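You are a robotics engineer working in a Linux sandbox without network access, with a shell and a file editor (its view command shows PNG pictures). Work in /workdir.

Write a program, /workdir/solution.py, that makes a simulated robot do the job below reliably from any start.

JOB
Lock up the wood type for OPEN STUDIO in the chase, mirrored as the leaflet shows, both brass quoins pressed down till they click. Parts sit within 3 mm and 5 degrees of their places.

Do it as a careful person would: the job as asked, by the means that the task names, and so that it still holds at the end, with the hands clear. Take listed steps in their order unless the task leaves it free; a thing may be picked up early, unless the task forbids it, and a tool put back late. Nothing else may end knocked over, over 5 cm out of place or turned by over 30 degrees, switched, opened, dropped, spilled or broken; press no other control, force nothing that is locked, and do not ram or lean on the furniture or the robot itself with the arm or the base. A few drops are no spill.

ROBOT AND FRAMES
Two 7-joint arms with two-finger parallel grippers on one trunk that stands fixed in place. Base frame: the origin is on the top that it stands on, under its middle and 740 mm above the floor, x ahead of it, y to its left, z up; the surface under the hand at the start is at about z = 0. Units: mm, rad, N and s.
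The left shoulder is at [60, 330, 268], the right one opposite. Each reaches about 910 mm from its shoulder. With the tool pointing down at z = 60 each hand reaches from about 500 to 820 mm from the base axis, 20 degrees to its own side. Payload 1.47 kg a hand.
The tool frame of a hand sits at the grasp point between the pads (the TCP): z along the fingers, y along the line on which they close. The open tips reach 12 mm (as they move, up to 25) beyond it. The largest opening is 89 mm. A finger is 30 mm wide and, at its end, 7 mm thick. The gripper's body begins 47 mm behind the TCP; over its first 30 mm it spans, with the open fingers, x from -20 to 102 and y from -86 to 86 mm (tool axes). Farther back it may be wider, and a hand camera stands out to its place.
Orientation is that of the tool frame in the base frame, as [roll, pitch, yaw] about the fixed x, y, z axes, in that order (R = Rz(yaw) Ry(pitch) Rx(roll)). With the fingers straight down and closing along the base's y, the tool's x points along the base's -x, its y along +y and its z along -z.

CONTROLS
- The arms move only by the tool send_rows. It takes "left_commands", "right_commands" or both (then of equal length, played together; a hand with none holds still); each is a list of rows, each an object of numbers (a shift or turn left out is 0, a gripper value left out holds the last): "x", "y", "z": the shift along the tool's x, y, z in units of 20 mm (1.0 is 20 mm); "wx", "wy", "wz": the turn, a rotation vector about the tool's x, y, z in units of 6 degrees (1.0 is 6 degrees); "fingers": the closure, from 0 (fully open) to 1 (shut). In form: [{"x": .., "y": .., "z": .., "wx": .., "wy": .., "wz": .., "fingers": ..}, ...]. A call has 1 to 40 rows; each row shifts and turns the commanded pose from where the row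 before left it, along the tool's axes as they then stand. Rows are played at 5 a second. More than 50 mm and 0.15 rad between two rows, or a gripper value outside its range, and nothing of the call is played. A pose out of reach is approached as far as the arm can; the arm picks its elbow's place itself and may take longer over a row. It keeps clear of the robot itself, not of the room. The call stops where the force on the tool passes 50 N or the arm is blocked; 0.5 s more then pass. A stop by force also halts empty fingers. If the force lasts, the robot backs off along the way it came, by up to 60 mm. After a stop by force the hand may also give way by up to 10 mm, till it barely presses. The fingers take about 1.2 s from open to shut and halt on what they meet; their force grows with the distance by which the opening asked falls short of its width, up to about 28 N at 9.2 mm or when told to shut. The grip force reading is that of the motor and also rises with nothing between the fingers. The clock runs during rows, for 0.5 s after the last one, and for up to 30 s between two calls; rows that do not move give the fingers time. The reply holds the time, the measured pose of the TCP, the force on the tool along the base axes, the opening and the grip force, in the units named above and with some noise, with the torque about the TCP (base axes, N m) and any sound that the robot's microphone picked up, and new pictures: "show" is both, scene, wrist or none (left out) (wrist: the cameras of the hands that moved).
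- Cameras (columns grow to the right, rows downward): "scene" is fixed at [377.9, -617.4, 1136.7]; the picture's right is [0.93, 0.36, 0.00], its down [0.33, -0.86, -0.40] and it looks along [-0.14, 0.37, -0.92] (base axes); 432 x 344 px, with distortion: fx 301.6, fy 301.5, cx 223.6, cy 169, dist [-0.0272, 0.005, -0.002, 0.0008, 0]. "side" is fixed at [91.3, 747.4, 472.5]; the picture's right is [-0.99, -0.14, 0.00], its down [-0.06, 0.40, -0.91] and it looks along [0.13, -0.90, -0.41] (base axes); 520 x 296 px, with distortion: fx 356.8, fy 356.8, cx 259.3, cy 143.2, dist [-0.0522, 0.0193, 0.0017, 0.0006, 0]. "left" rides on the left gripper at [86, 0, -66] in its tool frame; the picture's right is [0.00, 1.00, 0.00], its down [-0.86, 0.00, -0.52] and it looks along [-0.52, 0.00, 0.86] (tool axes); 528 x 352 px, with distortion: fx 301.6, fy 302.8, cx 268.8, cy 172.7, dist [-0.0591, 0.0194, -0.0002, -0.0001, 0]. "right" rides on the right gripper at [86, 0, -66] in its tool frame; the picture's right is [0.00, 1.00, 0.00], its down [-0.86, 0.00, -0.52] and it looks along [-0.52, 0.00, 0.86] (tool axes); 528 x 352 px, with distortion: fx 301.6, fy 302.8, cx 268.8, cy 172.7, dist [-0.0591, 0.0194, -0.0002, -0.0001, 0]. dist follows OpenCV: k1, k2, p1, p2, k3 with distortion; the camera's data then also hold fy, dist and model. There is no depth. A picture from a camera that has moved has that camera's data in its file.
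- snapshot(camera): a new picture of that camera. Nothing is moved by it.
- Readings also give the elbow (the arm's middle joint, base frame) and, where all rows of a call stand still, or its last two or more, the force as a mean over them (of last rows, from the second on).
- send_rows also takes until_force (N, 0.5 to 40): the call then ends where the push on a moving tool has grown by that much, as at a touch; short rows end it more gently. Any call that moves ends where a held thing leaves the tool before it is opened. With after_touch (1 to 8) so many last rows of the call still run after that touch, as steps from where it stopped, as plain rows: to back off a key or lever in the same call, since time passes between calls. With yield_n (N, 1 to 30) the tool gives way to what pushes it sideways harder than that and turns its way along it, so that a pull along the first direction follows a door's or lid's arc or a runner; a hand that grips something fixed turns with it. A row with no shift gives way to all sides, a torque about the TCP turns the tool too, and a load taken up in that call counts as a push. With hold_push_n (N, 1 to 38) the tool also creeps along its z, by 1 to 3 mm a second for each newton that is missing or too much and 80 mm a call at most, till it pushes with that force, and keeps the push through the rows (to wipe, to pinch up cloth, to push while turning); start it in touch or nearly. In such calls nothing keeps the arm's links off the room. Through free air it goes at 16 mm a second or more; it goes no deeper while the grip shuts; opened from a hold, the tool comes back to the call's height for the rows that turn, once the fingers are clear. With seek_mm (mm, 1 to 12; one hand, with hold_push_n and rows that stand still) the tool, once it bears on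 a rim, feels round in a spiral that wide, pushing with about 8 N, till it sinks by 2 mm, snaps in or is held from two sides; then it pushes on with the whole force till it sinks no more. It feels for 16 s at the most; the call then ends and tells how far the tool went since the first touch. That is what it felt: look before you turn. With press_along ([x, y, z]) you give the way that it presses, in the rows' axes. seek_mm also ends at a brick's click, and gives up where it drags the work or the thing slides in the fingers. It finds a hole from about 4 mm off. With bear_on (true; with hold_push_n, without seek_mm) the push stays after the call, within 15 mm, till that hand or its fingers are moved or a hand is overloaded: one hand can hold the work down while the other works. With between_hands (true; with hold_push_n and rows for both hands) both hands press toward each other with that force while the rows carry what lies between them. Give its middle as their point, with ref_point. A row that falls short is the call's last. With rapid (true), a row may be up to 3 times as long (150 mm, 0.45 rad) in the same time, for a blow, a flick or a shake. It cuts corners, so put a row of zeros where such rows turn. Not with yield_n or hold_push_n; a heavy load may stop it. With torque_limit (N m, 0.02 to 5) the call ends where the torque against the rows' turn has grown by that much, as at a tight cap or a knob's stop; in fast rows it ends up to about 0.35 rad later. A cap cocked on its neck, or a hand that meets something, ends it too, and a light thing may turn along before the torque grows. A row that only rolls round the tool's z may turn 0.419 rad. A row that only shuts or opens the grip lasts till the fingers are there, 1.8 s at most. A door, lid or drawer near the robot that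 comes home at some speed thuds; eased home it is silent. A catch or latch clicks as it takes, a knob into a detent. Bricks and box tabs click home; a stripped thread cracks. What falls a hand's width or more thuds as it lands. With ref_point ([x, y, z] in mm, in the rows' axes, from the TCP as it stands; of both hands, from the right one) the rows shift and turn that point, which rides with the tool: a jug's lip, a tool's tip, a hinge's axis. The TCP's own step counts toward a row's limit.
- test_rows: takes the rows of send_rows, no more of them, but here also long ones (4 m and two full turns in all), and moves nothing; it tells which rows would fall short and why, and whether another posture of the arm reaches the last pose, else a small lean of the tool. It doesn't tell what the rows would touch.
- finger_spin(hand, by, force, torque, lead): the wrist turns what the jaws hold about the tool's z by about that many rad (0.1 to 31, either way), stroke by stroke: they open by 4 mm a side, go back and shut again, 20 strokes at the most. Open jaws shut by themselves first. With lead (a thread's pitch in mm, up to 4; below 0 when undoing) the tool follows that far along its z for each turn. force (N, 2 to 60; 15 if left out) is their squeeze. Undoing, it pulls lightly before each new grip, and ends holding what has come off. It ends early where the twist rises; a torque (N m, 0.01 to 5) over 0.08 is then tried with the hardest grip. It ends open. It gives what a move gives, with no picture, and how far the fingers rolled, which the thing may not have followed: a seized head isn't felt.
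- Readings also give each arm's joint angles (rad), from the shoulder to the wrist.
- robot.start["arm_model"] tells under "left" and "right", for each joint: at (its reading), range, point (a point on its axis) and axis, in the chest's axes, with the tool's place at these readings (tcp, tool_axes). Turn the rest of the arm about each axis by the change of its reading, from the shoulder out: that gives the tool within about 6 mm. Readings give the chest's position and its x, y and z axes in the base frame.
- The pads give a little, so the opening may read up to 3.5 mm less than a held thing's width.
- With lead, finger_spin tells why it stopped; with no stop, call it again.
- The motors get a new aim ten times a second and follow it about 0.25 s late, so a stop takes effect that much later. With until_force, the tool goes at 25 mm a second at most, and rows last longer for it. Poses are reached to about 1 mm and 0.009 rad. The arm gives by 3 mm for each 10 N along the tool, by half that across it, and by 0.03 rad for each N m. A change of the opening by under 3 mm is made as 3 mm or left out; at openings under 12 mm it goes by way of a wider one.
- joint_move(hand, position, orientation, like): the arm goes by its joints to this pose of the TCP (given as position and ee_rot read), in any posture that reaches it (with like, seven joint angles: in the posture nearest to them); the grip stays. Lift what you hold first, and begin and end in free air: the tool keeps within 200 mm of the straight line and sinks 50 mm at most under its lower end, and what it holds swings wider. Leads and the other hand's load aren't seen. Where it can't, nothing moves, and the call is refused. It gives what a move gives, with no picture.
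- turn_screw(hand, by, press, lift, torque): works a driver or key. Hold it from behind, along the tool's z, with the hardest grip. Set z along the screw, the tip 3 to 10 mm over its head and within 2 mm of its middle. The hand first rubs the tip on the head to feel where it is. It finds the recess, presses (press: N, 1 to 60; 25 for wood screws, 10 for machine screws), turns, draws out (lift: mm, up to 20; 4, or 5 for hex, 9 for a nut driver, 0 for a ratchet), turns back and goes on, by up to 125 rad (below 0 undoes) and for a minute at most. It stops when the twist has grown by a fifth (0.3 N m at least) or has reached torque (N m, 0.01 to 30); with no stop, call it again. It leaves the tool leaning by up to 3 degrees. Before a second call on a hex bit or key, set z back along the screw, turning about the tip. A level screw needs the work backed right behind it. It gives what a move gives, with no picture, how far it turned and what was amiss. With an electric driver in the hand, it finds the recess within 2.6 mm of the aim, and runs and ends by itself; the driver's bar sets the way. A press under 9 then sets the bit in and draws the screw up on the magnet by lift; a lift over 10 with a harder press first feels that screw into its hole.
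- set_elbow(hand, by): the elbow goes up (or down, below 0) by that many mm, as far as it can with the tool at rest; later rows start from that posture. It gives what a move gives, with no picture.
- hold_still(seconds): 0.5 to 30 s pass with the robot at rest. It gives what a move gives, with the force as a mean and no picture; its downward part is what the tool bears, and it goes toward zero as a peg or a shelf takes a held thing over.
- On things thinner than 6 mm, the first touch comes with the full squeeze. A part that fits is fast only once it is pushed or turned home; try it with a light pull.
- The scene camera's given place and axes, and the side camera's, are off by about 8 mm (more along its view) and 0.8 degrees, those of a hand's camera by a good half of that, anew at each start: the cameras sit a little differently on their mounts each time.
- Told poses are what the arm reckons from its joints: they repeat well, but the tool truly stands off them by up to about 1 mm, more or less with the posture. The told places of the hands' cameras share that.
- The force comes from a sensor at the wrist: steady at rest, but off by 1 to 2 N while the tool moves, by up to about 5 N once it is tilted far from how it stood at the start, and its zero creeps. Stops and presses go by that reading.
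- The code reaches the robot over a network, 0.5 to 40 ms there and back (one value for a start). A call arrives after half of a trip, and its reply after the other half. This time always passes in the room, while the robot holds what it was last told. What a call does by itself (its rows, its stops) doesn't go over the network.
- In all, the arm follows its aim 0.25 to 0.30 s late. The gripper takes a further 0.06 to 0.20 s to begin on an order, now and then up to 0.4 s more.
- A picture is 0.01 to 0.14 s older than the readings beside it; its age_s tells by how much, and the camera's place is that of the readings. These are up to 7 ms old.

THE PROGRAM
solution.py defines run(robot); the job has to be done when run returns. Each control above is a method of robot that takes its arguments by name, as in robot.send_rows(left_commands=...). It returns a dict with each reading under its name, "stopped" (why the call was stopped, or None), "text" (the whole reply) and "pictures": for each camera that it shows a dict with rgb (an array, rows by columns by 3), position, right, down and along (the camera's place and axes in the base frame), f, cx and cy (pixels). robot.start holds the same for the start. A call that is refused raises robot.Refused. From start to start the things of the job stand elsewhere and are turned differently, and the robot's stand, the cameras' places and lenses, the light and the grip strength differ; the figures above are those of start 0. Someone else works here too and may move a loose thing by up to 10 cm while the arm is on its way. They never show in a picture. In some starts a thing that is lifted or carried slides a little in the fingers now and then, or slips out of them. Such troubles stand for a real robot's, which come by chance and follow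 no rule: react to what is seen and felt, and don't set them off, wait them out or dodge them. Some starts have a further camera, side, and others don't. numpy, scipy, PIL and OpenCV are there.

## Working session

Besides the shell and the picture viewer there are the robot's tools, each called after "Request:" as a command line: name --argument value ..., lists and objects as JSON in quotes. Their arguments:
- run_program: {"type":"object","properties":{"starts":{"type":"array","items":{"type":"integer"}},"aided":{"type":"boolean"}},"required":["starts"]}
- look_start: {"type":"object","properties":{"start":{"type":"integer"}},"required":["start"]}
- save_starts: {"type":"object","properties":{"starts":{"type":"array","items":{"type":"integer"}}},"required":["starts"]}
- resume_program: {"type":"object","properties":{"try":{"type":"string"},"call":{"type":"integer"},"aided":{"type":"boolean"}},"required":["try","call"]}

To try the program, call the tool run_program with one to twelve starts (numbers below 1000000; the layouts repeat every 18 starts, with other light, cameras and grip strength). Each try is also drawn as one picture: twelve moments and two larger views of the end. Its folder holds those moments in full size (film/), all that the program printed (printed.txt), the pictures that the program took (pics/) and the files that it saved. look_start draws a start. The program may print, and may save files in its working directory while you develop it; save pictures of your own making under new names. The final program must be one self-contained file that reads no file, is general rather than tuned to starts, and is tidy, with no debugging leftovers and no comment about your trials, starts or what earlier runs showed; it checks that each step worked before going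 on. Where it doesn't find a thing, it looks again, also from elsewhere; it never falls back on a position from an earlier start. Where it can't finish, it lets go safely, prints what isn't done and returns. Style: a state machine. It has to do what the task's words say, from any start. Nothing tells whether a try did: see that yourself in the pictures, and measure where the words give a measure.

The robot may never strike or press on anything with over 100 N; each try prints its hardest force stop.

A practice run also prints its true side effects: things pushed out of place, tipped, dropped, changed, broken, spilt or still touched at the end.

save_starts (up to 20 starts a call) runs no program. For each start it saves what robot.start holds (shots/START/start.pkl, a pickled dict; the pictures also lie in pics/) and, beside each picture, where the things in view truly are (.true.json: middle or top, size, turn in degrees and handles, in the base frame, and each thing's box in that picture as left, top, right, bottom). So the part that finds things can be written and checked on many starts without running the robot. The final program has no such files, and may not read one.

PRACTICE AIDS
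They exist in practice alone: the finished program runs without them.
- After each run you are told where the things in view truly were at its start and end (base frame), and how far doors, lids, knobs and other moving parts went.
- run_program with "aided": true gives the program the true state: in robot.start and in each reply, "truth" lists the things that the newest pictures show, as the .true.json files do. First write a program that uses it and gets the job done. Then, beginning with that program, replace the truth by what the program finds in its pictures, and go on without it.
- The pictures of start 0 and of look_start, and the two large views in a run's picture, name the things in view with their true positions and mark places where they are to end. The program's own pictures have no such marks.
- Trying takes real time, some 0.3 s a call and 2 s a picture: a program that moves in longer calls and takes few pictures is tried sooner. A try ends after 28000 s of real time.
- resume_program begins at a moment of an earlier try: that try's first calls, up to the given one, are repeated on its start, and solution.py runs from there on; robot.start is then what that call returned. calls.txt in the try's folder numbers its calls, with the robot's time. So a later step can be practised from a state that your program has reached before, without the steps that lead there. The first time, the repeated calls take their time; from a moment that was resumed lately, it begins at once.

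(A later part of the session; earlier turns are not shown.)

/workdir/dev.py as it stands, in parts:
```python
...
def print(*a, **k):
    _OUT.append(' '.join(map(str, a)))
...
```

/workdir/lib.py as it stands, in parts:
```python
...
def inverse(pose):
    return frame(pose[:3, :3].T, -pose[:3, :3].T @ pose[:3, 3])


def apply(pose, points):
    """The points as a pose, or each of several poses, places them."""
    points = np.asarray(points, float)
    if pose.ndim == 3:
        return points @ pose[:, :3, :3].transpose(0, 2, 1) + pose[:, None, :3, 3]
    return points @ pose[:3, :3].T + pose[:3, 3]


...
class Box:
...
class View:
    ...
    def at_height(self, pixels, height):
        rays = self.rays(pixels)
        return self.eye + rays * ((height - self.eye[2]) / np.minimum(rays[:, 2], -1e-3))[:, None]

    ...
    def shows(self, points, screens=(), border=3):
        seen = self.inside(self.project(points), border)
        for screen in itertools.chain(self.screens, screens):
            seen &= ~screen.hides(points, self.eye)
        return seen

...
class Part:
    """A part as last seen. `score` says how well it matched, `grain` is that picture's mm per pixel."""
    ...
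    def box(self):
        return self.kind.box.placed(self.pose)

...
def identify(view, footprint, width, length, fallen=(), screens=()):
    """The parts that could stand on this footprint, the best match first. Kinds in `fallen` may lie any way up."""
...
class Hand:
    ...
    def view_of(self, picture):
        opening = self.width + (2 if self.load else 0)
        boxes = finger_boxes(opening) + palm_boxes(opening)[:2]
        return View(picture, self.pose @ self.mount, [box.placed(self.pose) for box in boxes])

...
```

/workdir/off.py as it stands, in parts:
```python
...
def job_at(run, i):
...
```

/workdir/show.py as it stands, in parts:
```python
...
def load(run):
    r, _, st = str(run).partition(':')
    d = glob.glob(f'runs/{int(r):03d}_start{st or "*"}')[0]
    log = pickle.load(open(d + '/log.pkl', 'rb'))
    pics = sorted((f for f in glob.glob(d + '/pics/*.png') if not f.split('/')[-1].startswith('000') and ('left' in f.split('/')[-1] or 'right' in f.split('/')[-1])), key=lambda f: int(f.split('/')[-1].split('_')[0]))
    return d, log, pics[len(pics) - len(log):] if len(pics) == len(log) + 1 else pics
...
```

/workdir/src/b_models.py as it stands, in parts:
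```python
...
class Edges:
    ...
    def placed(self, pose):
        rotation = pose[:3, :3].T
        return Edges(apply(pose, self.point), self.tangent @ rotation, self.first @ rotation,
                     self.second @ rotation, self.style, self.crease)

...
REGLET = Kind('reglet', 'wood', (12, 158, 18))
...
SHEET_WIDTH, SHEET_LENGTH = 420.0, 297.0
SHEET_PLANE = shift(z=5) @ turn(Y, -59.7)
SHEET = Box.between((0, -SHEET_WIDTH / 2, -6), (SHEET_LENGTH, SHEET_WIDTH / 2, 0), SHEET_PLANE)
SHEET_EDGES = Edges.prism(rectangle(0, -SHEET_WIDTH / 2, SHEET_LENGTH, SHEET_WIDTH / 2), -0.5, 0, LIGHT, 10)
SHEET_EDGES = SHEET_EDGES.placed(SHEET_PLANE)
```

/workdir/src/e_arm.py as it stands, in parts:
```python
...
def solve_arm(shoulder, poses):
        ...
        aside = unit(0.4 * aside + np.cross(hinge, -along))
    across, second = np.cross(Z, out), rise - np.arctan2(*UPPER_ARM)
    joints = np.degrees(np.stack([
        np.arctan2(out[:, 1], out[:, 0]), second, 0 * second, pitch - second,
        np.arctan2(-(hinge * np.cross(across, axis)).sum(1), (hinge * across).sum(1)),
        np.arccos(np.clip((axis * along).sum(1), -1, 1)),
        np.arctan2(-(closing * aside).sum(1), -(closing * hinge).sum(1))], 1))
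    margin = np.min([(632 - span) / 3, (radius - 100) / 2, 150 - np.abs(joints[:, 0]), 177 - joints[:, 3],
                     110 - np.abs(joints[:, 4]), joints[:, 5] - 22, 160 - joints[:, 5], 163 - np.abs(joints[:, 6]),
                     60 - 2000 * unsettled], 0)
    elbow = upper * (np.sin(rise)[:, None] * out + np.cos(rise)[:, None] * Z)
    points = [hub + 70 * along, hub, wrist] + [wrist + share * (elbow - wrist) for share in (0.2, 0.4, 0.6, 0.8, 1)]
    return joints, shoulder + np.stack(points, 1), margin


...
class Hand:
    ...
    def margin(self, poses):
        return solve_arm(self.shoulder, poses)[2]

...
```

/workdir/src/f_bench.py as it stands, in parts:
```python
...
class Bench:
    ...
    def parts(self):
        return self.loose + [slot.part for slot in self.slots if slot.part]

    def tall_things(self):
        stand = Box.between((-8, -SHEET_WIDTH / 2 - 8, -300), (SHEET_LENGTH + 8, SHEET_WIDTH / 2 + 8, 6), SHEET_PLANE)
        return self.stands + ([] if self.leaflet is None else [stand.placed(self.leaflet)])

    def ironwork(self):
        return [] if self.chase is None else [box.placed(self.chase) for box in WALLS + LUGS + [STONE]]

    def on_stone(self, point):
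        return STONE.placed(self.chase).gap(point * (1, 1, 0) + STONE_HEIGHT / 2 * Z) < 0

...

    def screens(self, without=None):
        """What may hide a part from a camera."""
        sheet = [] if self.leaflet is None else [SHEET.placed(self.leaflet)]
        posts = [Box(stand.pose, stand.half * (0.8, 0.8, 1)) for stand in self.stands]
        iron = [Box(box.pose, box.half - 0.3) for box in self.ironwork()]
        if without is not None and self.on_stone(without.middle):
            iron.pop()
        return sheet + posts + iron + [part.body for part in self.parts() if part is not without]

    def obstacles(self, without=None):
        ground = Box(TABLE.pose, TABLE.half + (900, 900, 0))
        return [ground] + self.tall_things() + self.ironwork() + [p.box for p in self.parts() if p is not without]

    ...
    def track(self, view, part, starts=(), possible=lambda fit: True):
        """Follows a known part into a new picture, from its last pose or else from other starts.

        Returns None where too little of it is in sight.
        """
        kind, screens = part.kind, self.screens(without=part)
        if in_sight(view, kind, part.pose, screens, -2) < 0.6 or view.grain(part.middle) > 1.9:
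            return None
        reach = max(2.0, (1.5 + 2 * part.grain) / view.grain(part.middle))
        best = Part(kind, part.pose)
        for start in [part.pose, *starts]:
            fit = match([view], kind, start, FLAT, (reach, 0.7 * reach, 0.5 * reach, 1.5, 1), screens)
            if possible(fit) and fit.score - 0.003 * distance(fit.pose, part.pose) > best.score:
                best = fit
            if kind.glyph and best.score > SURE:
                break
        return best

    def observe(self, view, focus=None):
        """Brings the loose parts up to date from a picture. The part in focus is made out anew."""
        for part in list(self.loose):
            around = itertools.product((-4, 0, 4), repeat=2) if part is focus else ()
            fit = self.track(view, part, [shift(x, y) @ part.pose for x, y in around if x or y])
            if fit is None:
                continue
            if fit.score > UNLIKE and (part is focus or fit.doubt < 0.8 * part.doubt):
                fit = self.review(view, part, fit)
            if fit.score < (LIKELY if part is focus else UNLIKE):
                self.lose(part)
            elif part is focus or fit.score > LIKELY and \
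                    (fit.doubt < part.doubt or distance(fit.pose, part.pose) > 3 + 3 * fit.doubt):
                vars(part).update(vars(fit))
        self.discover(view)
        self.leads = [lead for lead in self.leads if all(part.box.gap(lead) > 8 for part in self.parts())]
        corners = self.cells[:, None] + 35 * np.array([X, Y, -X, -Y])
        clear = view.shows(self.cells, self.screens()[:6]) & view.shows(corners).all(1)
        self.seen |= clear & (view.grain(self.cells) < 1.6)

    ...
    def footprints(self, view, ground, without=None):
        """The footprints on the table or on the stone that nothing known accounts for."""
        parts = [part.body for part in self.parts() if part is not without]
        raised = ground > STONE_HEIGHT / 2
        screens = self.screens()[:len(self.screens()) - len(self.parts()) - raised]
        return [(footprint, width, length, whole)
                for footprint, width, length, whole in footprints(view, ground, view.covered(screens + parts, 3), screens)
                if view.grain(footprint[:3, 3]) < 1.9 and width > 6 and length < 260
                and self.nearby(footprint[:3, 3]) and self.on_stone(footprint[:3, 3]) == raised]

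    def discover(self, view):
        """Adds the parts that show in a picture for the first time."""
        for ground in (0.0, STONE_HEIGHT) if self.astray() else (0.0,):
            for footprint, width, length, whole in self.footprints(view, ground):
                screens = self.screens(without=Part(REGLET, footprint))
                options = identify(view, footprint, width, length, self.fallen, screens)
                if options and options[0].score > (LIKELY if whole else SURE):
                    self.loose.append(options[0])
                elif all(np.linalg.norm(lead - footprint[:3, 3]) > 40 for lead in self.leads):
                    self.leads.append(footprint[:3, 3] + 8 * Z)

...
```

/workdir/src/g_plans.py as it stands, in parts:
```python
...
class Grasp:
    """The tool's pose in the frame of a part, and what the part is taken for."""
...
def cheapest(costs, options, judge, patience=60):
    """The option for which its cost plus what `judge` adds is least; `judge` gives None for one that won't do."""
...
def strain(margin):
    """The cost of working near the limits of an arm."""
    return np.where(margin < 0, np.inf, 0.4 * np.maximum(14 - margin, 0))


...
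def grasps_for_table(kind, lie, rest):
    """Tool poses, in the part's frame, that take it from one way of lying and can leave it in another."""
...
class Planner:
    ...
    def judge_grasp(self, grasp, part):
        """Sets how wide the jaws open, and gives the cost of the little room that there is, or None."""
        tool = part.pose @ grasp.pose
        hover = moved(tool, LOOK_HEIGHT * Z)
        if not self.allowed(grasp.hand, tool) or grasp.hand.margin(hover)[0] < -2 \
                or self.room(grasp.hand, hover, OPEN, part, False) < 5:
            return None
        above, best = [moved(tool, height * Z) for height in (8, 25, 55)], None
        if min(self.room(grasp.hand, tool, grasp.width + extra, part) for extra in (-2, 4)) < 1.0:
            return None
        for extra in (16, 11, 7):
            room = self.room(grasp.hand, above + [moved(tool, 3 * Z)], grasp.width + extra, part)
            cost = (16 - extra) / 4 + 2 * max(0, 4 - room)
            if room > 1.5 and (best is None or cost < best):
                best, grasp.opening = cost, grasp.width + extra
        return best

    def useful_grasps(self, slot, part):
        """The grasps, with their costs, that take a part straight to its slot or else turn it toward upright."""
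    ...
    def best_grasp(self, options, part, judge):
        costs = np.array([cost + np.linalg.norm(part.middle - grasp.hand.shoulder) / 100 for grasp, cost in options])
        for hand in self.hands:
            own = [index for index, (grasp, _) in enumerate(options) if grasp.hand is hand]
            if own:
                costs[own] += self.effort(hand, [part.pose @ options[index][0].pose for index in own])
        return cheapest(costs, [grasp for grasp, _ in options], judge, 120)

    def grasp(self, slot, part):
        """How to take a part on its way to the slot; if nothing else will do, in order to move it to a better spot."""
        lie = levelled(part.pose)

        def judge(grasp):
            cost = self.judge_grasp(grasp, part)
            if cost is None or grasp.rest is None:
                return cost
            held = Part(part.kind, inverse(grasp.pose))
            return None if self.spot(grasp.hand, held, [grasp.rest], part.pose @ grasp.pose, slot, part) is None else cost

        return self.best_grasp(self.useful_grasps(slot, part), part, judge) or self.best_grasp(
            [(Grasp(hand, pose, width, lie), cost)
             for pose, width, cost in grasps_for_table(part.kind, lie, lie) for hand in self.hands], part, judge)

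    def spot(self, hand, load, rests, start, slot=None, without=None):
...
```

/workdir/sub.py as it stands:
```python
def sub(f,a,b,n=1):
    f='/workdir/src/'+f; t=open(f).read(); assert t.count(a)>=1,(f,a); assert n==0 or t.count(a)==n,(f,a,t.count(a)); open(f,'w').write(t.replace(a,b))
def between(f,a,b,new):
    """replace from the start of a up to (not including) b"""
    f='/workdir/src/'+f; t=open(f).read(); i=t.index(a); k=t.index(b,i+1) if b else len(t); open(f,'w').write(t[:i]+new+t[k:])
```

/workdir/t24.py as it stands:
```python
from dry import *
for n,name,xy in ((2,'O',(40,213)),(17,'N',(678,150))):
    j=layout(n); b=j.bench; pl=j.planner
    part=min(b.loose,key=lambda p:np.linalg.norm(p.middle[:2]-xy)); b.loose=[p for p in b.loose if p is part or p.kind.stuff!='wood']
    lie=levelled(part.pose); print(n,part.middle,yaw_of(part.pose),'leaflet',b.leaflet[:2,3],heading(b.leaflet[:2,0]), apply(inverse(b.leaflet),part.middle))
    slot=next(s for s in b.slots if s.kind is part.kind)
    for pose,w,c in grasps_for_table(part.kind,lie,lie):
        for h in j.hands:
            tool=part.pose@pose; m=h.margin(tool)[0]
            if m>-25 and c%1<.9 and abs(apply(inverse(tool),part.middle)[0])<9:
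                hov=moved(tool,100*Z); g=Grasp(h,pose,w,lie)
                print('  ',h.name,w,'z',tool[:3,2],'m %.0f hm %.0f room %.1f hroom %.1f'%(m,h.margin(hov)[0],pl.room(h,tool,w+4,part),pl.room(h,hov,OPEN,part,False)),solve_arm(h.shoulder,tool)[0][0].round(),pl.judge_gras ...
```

View /workdir/v/show.png

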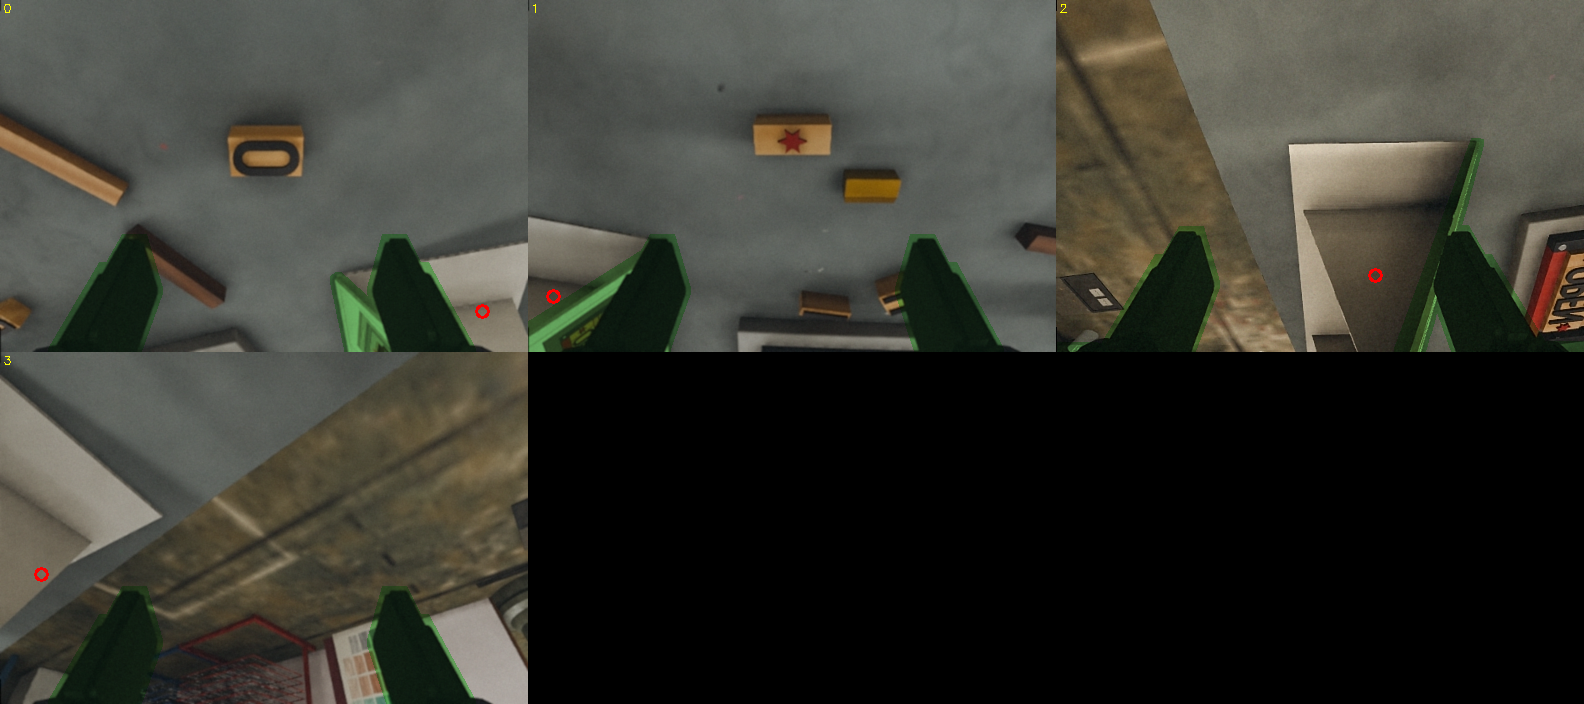

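```bash
cd /workdir && cat > t28.py <<'E'
from replay import *
run='17:6'; d,log,pics=load(run); j,_,_=job_at(run,len(log)-1); b=j.bench
v=view_of(log[81],pics[81]); L=inverse(b.leaflet)
for p in ((1289-1056,144),(1480-1056,141),(1303-1056,210),(1450-1056,203),(1312-1056,335)): print(p,apply(L,v.at_height([p],4))[0])
v=view_of(log[88],pics[88])
for p in ((161,516-352),(91,542-352),(0,376-352)): print(p,apply(L,v.at_height([p],4))[0])
E
python3 t28.py
```

```text
(233, 144) [ 192.6 -210.7    4. ]
(424, 141) [  -0.1 -210.8    4. ]
(247, 210) [ 183.1 -127.6    4. ]
(394, 203) [  15.5 -133.8    4. ]
(256, 335) [183.  124.4   4. ]
(161, 164) [192.4 210.1   4. ]
(91, 190) [182.9 126.4   4. ]
(0, 24) [ 57.5 212.2   4. ]
```

```bash
cd /workdir && python3 - <<'E'
from sub import *
sub('b_models.py','''SHEET = Box.between((0, -SHEET_WIDTH / 2, -6), (SHEET_LENGTH, SHEET_WIDTH / 2, 0), SHEET_PLANE)
''','''LEAFLET = [Box.between((0, -SHEET_WIDTH / 2, -6), (SHEET_LENGTH, SHEET_WIDTH / 2, 0), SHEET_PLANE),
           Box.between((0, -SHEET_WIDTH / 2, 0), (193, SHEET_WIDTH / 2, 4)),
           Box.between((0, -130, -160), (SHEET_LENGTH, 130, 0), SHEET_PLANE)]
''')
between('f_bench.py',"    def tall_things(self)","    def ironwork",'''    def tall_things(self):
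        leaflet = [] if self.leaflet is None else [Box(self.leaflet @ box.pose, box.half + 4) for box in LEAFLET]
        return self.stands + leaflet

''')
between('f_bench.py',"    def screens(self","    def obstacles",'''    def fixed_screens(self, with_stone):
        """What may hide a part from a camera, other parts aside."""
        leaflet = [] if self.leaflet is None else [box.placed(self.leaflet) for box in LEAFLET]
        posts = [Box(stand.pose, stand.half * (0.8, 0.8, 1)) for stand in self.stands]
        iron = [Box(box.pose, box.half - 0.3) for box in self.ironwork()]
        return leaflet + posts + (iron if with_stone else iron[:-1])

    def screens(self, point, without=None):
        """What may hide a part that lies at this point from a camera."""
        return self.fixed_screens(not self.on_stone(point)) + [p.body for p in self.parts() if p is not without]

''')
sub('f_bench.py',"self.screens(without=part)","self.screens(part.middle, part)",2)
sub('f_bench.py',"view.shows(self.cells, self.screens()[:6])","view.shows(self.cells, self.fixed_screens(False))")
sub('f_bench.py',"screens = self.screens()[:len(self.screens()) - len(self.parts()) - raised]","screens = self.fixed_screens(not raised)")
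sub('f_bench.py','''                screens = self.screens(without=Part(REGLET, footprint))
                options = identify(view, footprint, width, length, self.fallen, screens)''','''                options = identify(view, footprint, width, length, self.fallen, self.screens(footprint[:3, 3]))''')
E
./build.sh dev 0; grep -n "SHEET\b" src/*.py; python3 t24.py | awk '{print}' | cut -c1-150 | grep -v "m -[12][0-9]" | head -70
```

```text
2 [ 40.  213.   11.5] -166.0 leaflet [552.5  77.1] 0.1754485427642877 [-512.1  137.4   11.5]
   right 30.0 z [ 0.  0. -1.] m -5 hm -5 room -73.1 hroom -78.6 [ 92.  30.   0. 111.  -0.  39. 168.] None
   right 30.0 z [ 0.  0. -1.] m -5 hm -5 room -73.8 hroom -78.7 [ 92.  29.   0. 111.   0.  40. 168.] None
   right 30.0 z [ 0.1 -0.2 -1. ] m -8 hm -7 room -84.4 hroom -84.4 [ 93.  38.   0.  95.  -3.  59. 171.] None
   right 30.0 z [ 0.1 -0.2 -1. ] m -8 hm -7 room -84.4 hroom -84.4 [ 93.  37.   0.  95.  -3.  60. 171.] None
   right 30.0 z [ 0.1 -0.2 -1. ] m -8 hm -7 room -91.4 hroom -91.4 [ 93.  39.   0.  92.  -3.  61. 171.] None
   right 30.0 z [-0.1  0.2 -1. ] m -2 hm -1 room -75.4 hroom -70.0 [ 92.  25.   0. 124.   8.  20. 161.] None
   right 30.0 z [-0.1  0.2 -1. ] m -1 hm -1 room -74.5 hroom -70.2 [ 92.  24.   0. 124.   7.  21. 161.] None
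   left 30.0 z [-0.1  0.2 -1. ] m -9 hm 3 room 13.2 hroom 18.3 [-92. -45.  -0. 186.  -4.  51. -13.] 0.0
   right 30.0 z [-0.1  0.2 -1. ] m -2 hm -0 room -70.8 hroom -71.7 [ 92.  22.   0. 126.   8.  20. 161.] None
   left 30.0 z [-0.1  0.4 -0.9] m -2 hm 7 room 3.3 hroom 4.2 [-90. -27.  -0. 179.  -7.  50.  -9.] None
   left 30.0 z [-0.1  0.4 -0.9] m -1 hm 7 room 4.2 hroom 4.2 [-90. -30.  -0. 178.  -7.  53.  -9.] None
   left 30.0 z [-0.1  0.4 -0.9] m 1 hm 9 room -2.8 hroom -2.8 [-90. -27.  -0. 176.  -6.  52.  -9.] None
   left 30.0 z [-0.1  0.4 -0.9] m -3 hm 5 room 3.3 hroom 11.7 [-91. -30.  -0. 180.  -7.  51.  -9.] 0.0
   right 30.0 z [ 0.  0. -1.] m 17 hm 31 room -76.4 hroom -78.6 [ 92.  30.   0. 111.  -0.  39. -12.] None
   right 30.0 z [ 0.  0. -1.] m 18 hm 32 room -76.4 hroom -78.7 [ 92.  29.   0. 111.   0.  40. -12.] None
   right 30.0 z [-0.1  0.2 -1. ] m -2 hm 12 room -75.4 hroom -70.0 [ 92.  25.   0. 124.   8.  20. -19.] None
   right 30.0 z [-0.1  0.2 -1. ] m -1 hm 13 room -74.5 hroom -70.2 [ 92.  24.   0. 124.   7.  21. -19.] None
   left 30.0 z [-0.1  0.2 -1. ] m -9 hm -2 room -9.3 hroom -9.3 [-92. -45.  -0. 186.  -4.  51. 167.] None
   right 30.0 z [-0.1  0.2 -1. ] m -2 hm 13 room -70.8 hroom -71.7 [ 92.  22.   0. 126.   8.  20. -19.] None
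   right 30.0 z [ 0.1 -0.2 -1. ] m 36 hm 31 room -84.4 hroom -84.4 [93. 38.  0. 95. -3. 59. -9.] None
   right 30.0 z [ 0.1 -0.2 -1. ] m 36 hm 31 room -84.4 hroom -84.4 [93. 37.  0. 95. -3. 60. -9.] None
   right 30.0 z [ 0.1 -0.2 -1. ] m 32 hm 27 room -91.4 hroom -91.4 [93. 39.  0. 92. -3. 61. -9.] None
   left 30.0 z [-0.1  0.4 -0.9] m -9 hm -6 room -1.9 hroom -1.9 [-90. -24.  -0. 177.  -7.  51. 172.] None
   left 30.0 z [-0.1  0.4 -0.9] m -9 hm -6 room -1.9 hroom -1.9 [-90. -26.  -0. 177.  -7.  53. 172.] None
   left 30.0 z [-0.1  0.4 -0.9] m -8 hm -6 room -8.6 hroom -8.6 [-90. -27.  -0. 179.  -7.  52. 171.] None
   left 30.0 z [-0.1  0.4 -0.9] m -9 hm -7 room -8.6 hroom -8.6 [-89. -23.  -0. 175.  -7.  52. 172.] None
   right 50.0 z [ 0.  0. -1.] m 17 hm 30 room -73.0 hroom -78.5 [ 92.  30.   0. 111.   0.  39.  78.] None
   right 50.0 z [ 0.  0. -1.] m 18 hm 31 room -73.7 hroom -78.7 [ 92.  29.   0. 111.   0.  40.  78.] None
   right 50.0 z [-0.2 -0.1 -1. ] m 23 hm 36 room -59.9 hroom -76.9 [ 88.  32.   0. 107.  16.  45.  62.] None
   right 50.0 z [-0.2 -0.1 -1. ] m 24 hm 37 room -59.9 hroom -76.9 [ 88.  31.   0. 107.  16.  46.  62.] None
   right 50.0 z [-0.2 -0.1 -1. ] m 25 hm 37 room -60.4 hroom -77.8 [ 87.  32.   0. 106.  16.  47.  62.] None
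   left 50.0 z [ 0.4  0.1 -0.9] m -6 hm 2 room 3.9 hroom 8.0 [-127.  -33.   -0.  183.   20.   51. -156.] 0.0
   left 50.0 z [ 0.4  0.1 -0.9] m -6 hm 3 room 10.8 hroom 8.0 [-127.  -36.   -0.  183.   19.   54. -155.] 0.0
   left 50.0 z [ 0.4  0.1 -0.9] m -8 hm 1 room 3.9 hroom -1.1 [-125.  -36.   -0.  185.   20.   52. -154.] None
   left 50.0 z [ 0.4  0.1 -0.9] m -4 hm 4 room 10.8 hroom 17.3 [-129.  -33.   -0.  181.   18.   52. -157.] 0.0
   right 50.0 z [-0.4 -0.1 -0.9] m 31 hm 40 room -60.4 hroom -77.9 [ 84.  35.   0. 102.  26.  53.  52.] None
   right 50.0 z [-0.4 -0.1 -0.9] m 32 hm 40 room -60.4 hroom -77.9 [ 84.  35.   0. 102.  26.  54.  53.] None
   right 50.0 z [-0.4 -0.1 -0.9] m 33 hm 39 room -60.4 hroom -77.9 [ 83.  35.   0. 101.  25.  55.  52.] None
   right 50.0 z [-0.4 -0.1 -0.9] m 31 hm 42 room -60.4 hroom -77.9 [ 85.  35.   0. 103.  27.  53.  53.] None
   left 50.0 z [ 0.6  0.1 -0.8] m -4 hm 5 room 3.8 hroom 19.0 [-134.  -15.   -0.  174.   22.   55. -167.] 0.0
   right 50.0 z [ 0.6  0.1 -0.8] m 28 hm 37 room -91.1 hroom -92.1 [105.  33.   0. 110. -50.  50. 128.] None
   left 50.0 z [ 0.6  0.1 -0.8] m -3 hm 5 room 7.9 hroom 19.0 [-134.  -16.   -0.  174.   22.   56. -166.] 0.0
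   right 50.0 z [ 0.6  0.1 -0.8] m 29 hm 37 room -90.0 hroom -92.0 [105.  33.   0. 110. -50.  51. 128.] None
   left 50.0 z [ 0.6  0.1 -0.8] m -3 hm 6 room 3.8 hroom 9.6 [-133.  -17.   -0.  175.   23.   55. -166.] 0.0
   right 50.0 z [ 0.6  0.1 -0.8] m 28 hm 36 room -95.4 hroom -98.9 [104.  33.   0. 110. -50.  50. 128.] None
   left 50.0 z [ 0.6  0.1 -0.8] m -4 hm 4 room 3.8 hroom 25.0 [-136.  -13.   -0.  172.   21.   55. -167.] 0.0
   right 50.0 z [ 0.6  0.1 -0.8] m 29 hm 37 room -86.2 hroom -85.2 [106.  33.   0. 110. -49.  51. 129.] None
   left 50.0 z [ 0.6  0.1 -0.8] m -4 hm 4 room 7.9 hroom 25.0 [-136.  -14.   -0.  172.   21.   56. -167.] 0.0
   right 50.0 z [ 0.6  0.1 -0.8] m 29 hm 38 room -85.3 hroom -85.1 [106.  33.   0. 110. -49.  51. 129.] None
   left 50.0 z [ 0.7  0.2 -0.7] m -9 hm -2 room 3.6 hroom 23.4 [-140.    1.    0.  164.   22.   62. -172.] 0.0
   right 50.0 z [ 0.7  0.2 -0.7] m 25 hm 35 room -70.0 hroom -60.5 [110.  37.   0. 107. -58.  60. 138.] None
   left 50.0 z [ 0.7  0.2 -0.7] m -9 hm -2 room 5.5 hroom 23.4 [-140.    0.    0.  164.   22.   62. -172.] 0.0
   right 50.0 z [ 0.7  0.2 -0.7] m 25 hm 35 room -69.8 hroom -60.5 [110.  37.   0. 107. -58.  60. 138.] None
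   left 50.0 z [ 0.7  0.2 -0.7] m -9 hm -1 room 3.6 hroom 17.6 [-138.   -1.   -0.  166.   23.   62. -172.] 0.0
   right 50.0 z [ 0.7  0.2 -0.7] m 25 hm 35 room -76.4 hroom -67.5 [109.  37.   0. 107. -59.  60. 138.] None
   left 50.0 z [ 0.7  0.2 -0.7] m -9 hm -2 room 3.6 hroom 25.0 [-141.    2.    0.  162.   21.   63. -172.] None
   right 50.0 z [ 0.7  0.2 -0.7] m 25 hm 34 room -63.5 hroom -53.3 [111.  38.   0. 106. -58.  61. 138.] None
   left 50.0 z [ 0.7  0.2 -0.7] m -9 hm -2 room 5.5 hroom 25.0 [-141.    1.    0.  162.   21.   63. -172.] None
   right 50.0 z [ 0.7  0.2 -0.7] m 25 hm 34 room -63.4 hroom -53.4 [111.  37.   0. 106. -57.  61. 138.] None
   right 50.0 z [ 0.  0. -1.] m 17 hm 30 room -73.0 hroom -78.5 [  92.   30.    0.  111.    0.   39. -102.] None
   right 50.0 z [ 0.  0. -1.] m 18 hm 31 room -73.7 hroom -78.7 [  92.   29.    0.  111.    0.   40. -102.] None
   right 50.0 z [-0.2 -0.1 -1. ] m 23 hm 36 room -59.9 hroom -76.9 [  88.   32.    0.  107.   16.   45. -118.] None
   right 50.0 z [-0.2 -0.1 -1. ] m 24 hm 37 room -59.9 hroom -76.9 [  88.   31.    0.  107.   16.   46. -118.] None
   right 50.0 z [-0.2 -0.1 -1. ] m 25 hm 37 room -60.4 hroom -77.8 [  87.   32.    0.  106.   16.   47. -118.] None
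   right 50.0 z [-0.4 -0.1 -0.9] m 33 hm 39 room -60.4 hroom -77.8 [  83.   36.    0.  101.   28.   55. -129.] None
   right 50.0 z [-0.4 -0.1 -0.9] m 34 hm 39 room -60.4 hroom -77.8 [  83.   35.    0.  101.   27.   56. -129.] None
   right 50.0 z [-0.4 -0.1 -0.9] m 32 hm 40 room -60.4 hroom -77.4 [  84.   36.    0.  102.   28.   54. -129.] None
   right 50.0 z [-0.4 -0.1 -0.9] m 34 hm 38 room -60.4 hroom -77.9 [  82.   36.    0.  100.   27.   57. -129.] None
   left 50.0 z [ 0.4  0.1 -0.9] m -8 hm 1 room 3.9 hroom 6.1 [-125.  -37.   -0.  185.   19.   50.   27.] 0.0
```

```bash
cd /workdir && python3 - <<'E'
from sub import *
sub('e_arm.py',"163 - np.abs(joints[:, 6])","165 - np.abs(joints[:, 6])")
sub('g_plans.py',"    return np.where(margin < 0, np.inf, 0.4 * np.maximum(14 - margin, 0))","    return np.where(margin < -4, np.inf, 0.4 * np.maximum(14 - margin, 0) + 3 * np.maximum(1 - margin, 0))")
sub('g_plans.py',"grasp.hand.margin(hover)[0] < -2","grasp.hand.margin(hover)[0] < -4")
sub('g_plans.py','''        return self.best_grasp(self.useful_grasps(slot, part), part, judge) or self.best_grasp(
            [(Grasp(hand, pose, width, lie), cost)
             for pose, width, cost in grasps_for_table(part.kind, lie, lie) for hand in self.hands], part, judge)
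''','''        detours = [(Grasp(hand, pose, width, lie), cost + 10 + 5 * slot.tries)
                   for pose, width, cost in grasps_for_table(part.kind, lie, lie) for hand in self.hands]
        return self.best_grasp(self.useful_grasps(slot, part) + detours, part, judge)
''')
sub('g_plans.py',"return cheapest(costs, [grasp for grasp, _ in options], judge, 120)","return cheapest(costs, [grasp for grasp, _ in options], judge, 500)")
E
./build.sh dev 0; export OMP_NUM_THREADS=1; (time python3 dry.py 2 0 1 3 4 5 6 7 8 > v/r1.txt 2>&1 & python3 dry.py 17 9 10 11 12 13 14 15 16 > v/r2.txt 2>&1; wait) 2>&1 | grep real; cat v/r1.txt v/r2.txt
```

```text
real	1m12.192s
2 [320  77] star:lal/Ls O:l/Ls P:r/Rs E:rar/R N:r/R star:rar/R reglet:lm/R S:rar/Rs T:l/Ls U:l/Ls D:lalalala I:l/Ls O:l NOROUTE(hover)a NOROUTE(aside)l/Ls long bar:l/R short bar:l/R long quoin:- short quoin:ral
0 [ 364 -170] star:l/L O:rar/Rs P:rar/Rs E:rararara N:r/L star:r/Rs reglet:rm/L S:lal/L T:lal/L U:r/Rs D:r/Rs I:r/Rs O:l/L long bar:r/L short bar:l/L long quoin:- short quoin:rar
1 [367 -69] star:l/L O:r/Rs P:l/L E:rar/Rs N:l/L star:r/Rs reglet:lm/L S:l/Ls T:l/L U:l/Ls D:r/Rs I:r/Rs O:l/Ls long bar:r/L short bar:l/L long quoin:- short quoin:lalalala
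3 [ 371 -166] star:r/Rs O:rar/Rs P:rar/Rs E:r/Rs N:r/L star:r/Rs reglet:rm/L S:r/Rs T:rar/Rs U:r/Rs D:rar/Rs I:rar/Rs O:r/Rs long bar:r/L short bar:l/L long quoin:- short quoin:rar
4 [371  29] star:r/Rs O:r/Rs P:lal/Ls E:l/Ls N:lar/R star:r/R reglet:lm/R S:l/Ls T:l/Ls U:l/Ls D:l/Ls I:r/R O:l/Ls long bar:rar/R short bar:l/L long quoin:- short quoin:rar
5 [373 129] star:lal/Ls O:l/Ls P:l/Ls E:l/Ls N:l/R star:r/R reglet:lm/R S:r/Rs T:r/Rs U:r/R D:l/Ls I:r/R O:lal/Ls long bar:l/R short bar:r/R long quoin:- short quoin:rar
6 [322 174] star:lal/Ls O:rar/R P:lal/Ls E:r/R N:l/R star:r/R reglet:lm/R S:rar/R T:l/Ls U:l/R D:lal/R I:r/R O:l/R long bar:r/R short bar:l/L long quoin:- short quoin:lal
7 [ 365 -169] star:l/L O:r/Rs P:r/Rs E:r/L N:l/L star:lal/L reglet:lm/L S:rar/Rs T:l/L U:r/Rs D:r/Rs I:r/Rs O:r/Rs long bar:r/L short bar:r/R long quoin:- short quoin:rar
8 [ 376 -162] star:l/L O:r/Rs P:r/Rs E:rararara N:r/L star:rar/Rs reglet:rm/L S:r/Rs T:l/L U:rar/L D:l/L I:rar/Rs O:l/L long bar:r/L short bar:l/L long quoin:- short quoin:rar
17 [370 -63] star:r/Rs O:rar/Rs P:r/Rs E:r/Rs N:lal/L star:rar/Rs reglet:lm/L S:rar/Rs T:lal/L U:r/Rs D:r/Rs I:rar/Rs O:l/Ls long bar:r/L short bar:l/L long quoin:- short quoin:larar
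9 [373  25] star:r/Rs O:rar/Rs P:r/Rs E:r/Rs N:lal/Ls star:l/Ls reglet:lalm/R S:r/Rs T:r/Rs U:l/Ls D:l/Ls I:r/R O:r/R long bar:r/R short bar:l/L long quoin:- short quoin:rar
10 [370  33] star:lal/Ls O:l/Ls P:l/Ls E:r/Rs N:l/Ls star:r/R reglet:lm/R S:r/Rs T:r/Rs U:rar/Rs D:r/Rs I:r/Rs O:lal/Ls long bar:l/L short bar:l/L long quoin:- short quoin:ralal
11 [ 363 -178] star:l/L O:r/Rs P:l/L E:r/Rs N:r/L star:r/Rs reglet:rm/L S:l/L T:l/L U:rararara D:r/Rs I:r/Rs O:r/Rs long bar:rar/L short bar:l/L long quoin:- short quoin:rar
12 [357 132] star:l/Ls O:l/Ls P:lal/Ls E:l/Ls N:lal/R star:r/R reglet:lm/R S:l/Ls T:l/Ls U:r/R D:r/R I:r/R O:l/Ls long bar:l/R short bar:l/L long quoin:- short quoin:lal
13 [322 133] star:r/Rs O:rar/Rs P:lalalala E:l/Ls N:l/R star:rar/R reglet:lm/R S:r/Rs T:l/Ls U:l/Ls D:lalalala I:r/R O:lal/R long bar:r/R short bar:l/L long quoin:- short quoin:ralal
14 [374 134] star:lal/Ls O:l/Ls P:r/R E:rar/R N:rar/R star:r/R reglet:lm/R S:r/Rs T:lal/Ls U:l/Ls D:l/Ls I:l/Ls O:l/Ls long bar:r/R short bar:l/L long quoin:- short quoin:lalal
15 [366  34] star:r/Rs O:rar/Rs P:r/Rs E:r/Rs N:lal/Ls star:r/R reglet:lm/R S:r/Rs T:l/Ls U:r/Rs D:l/Ls I:l/Ls O:l/Ls long bar:l/L short bar:lal/R long quoin:- short quoin:rar
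16 [365 229] star:l/Ls O:r/R P:lalalala E:r/R N:l/R star:ra NOROUTE(aside)rarara reglet:lm/R S:l/Ls T:r/R U:r/R D:lal/Ls I:l/R O:lal/R long bar:r/R short bar:l/L long quoin:- short quoin:lal
```

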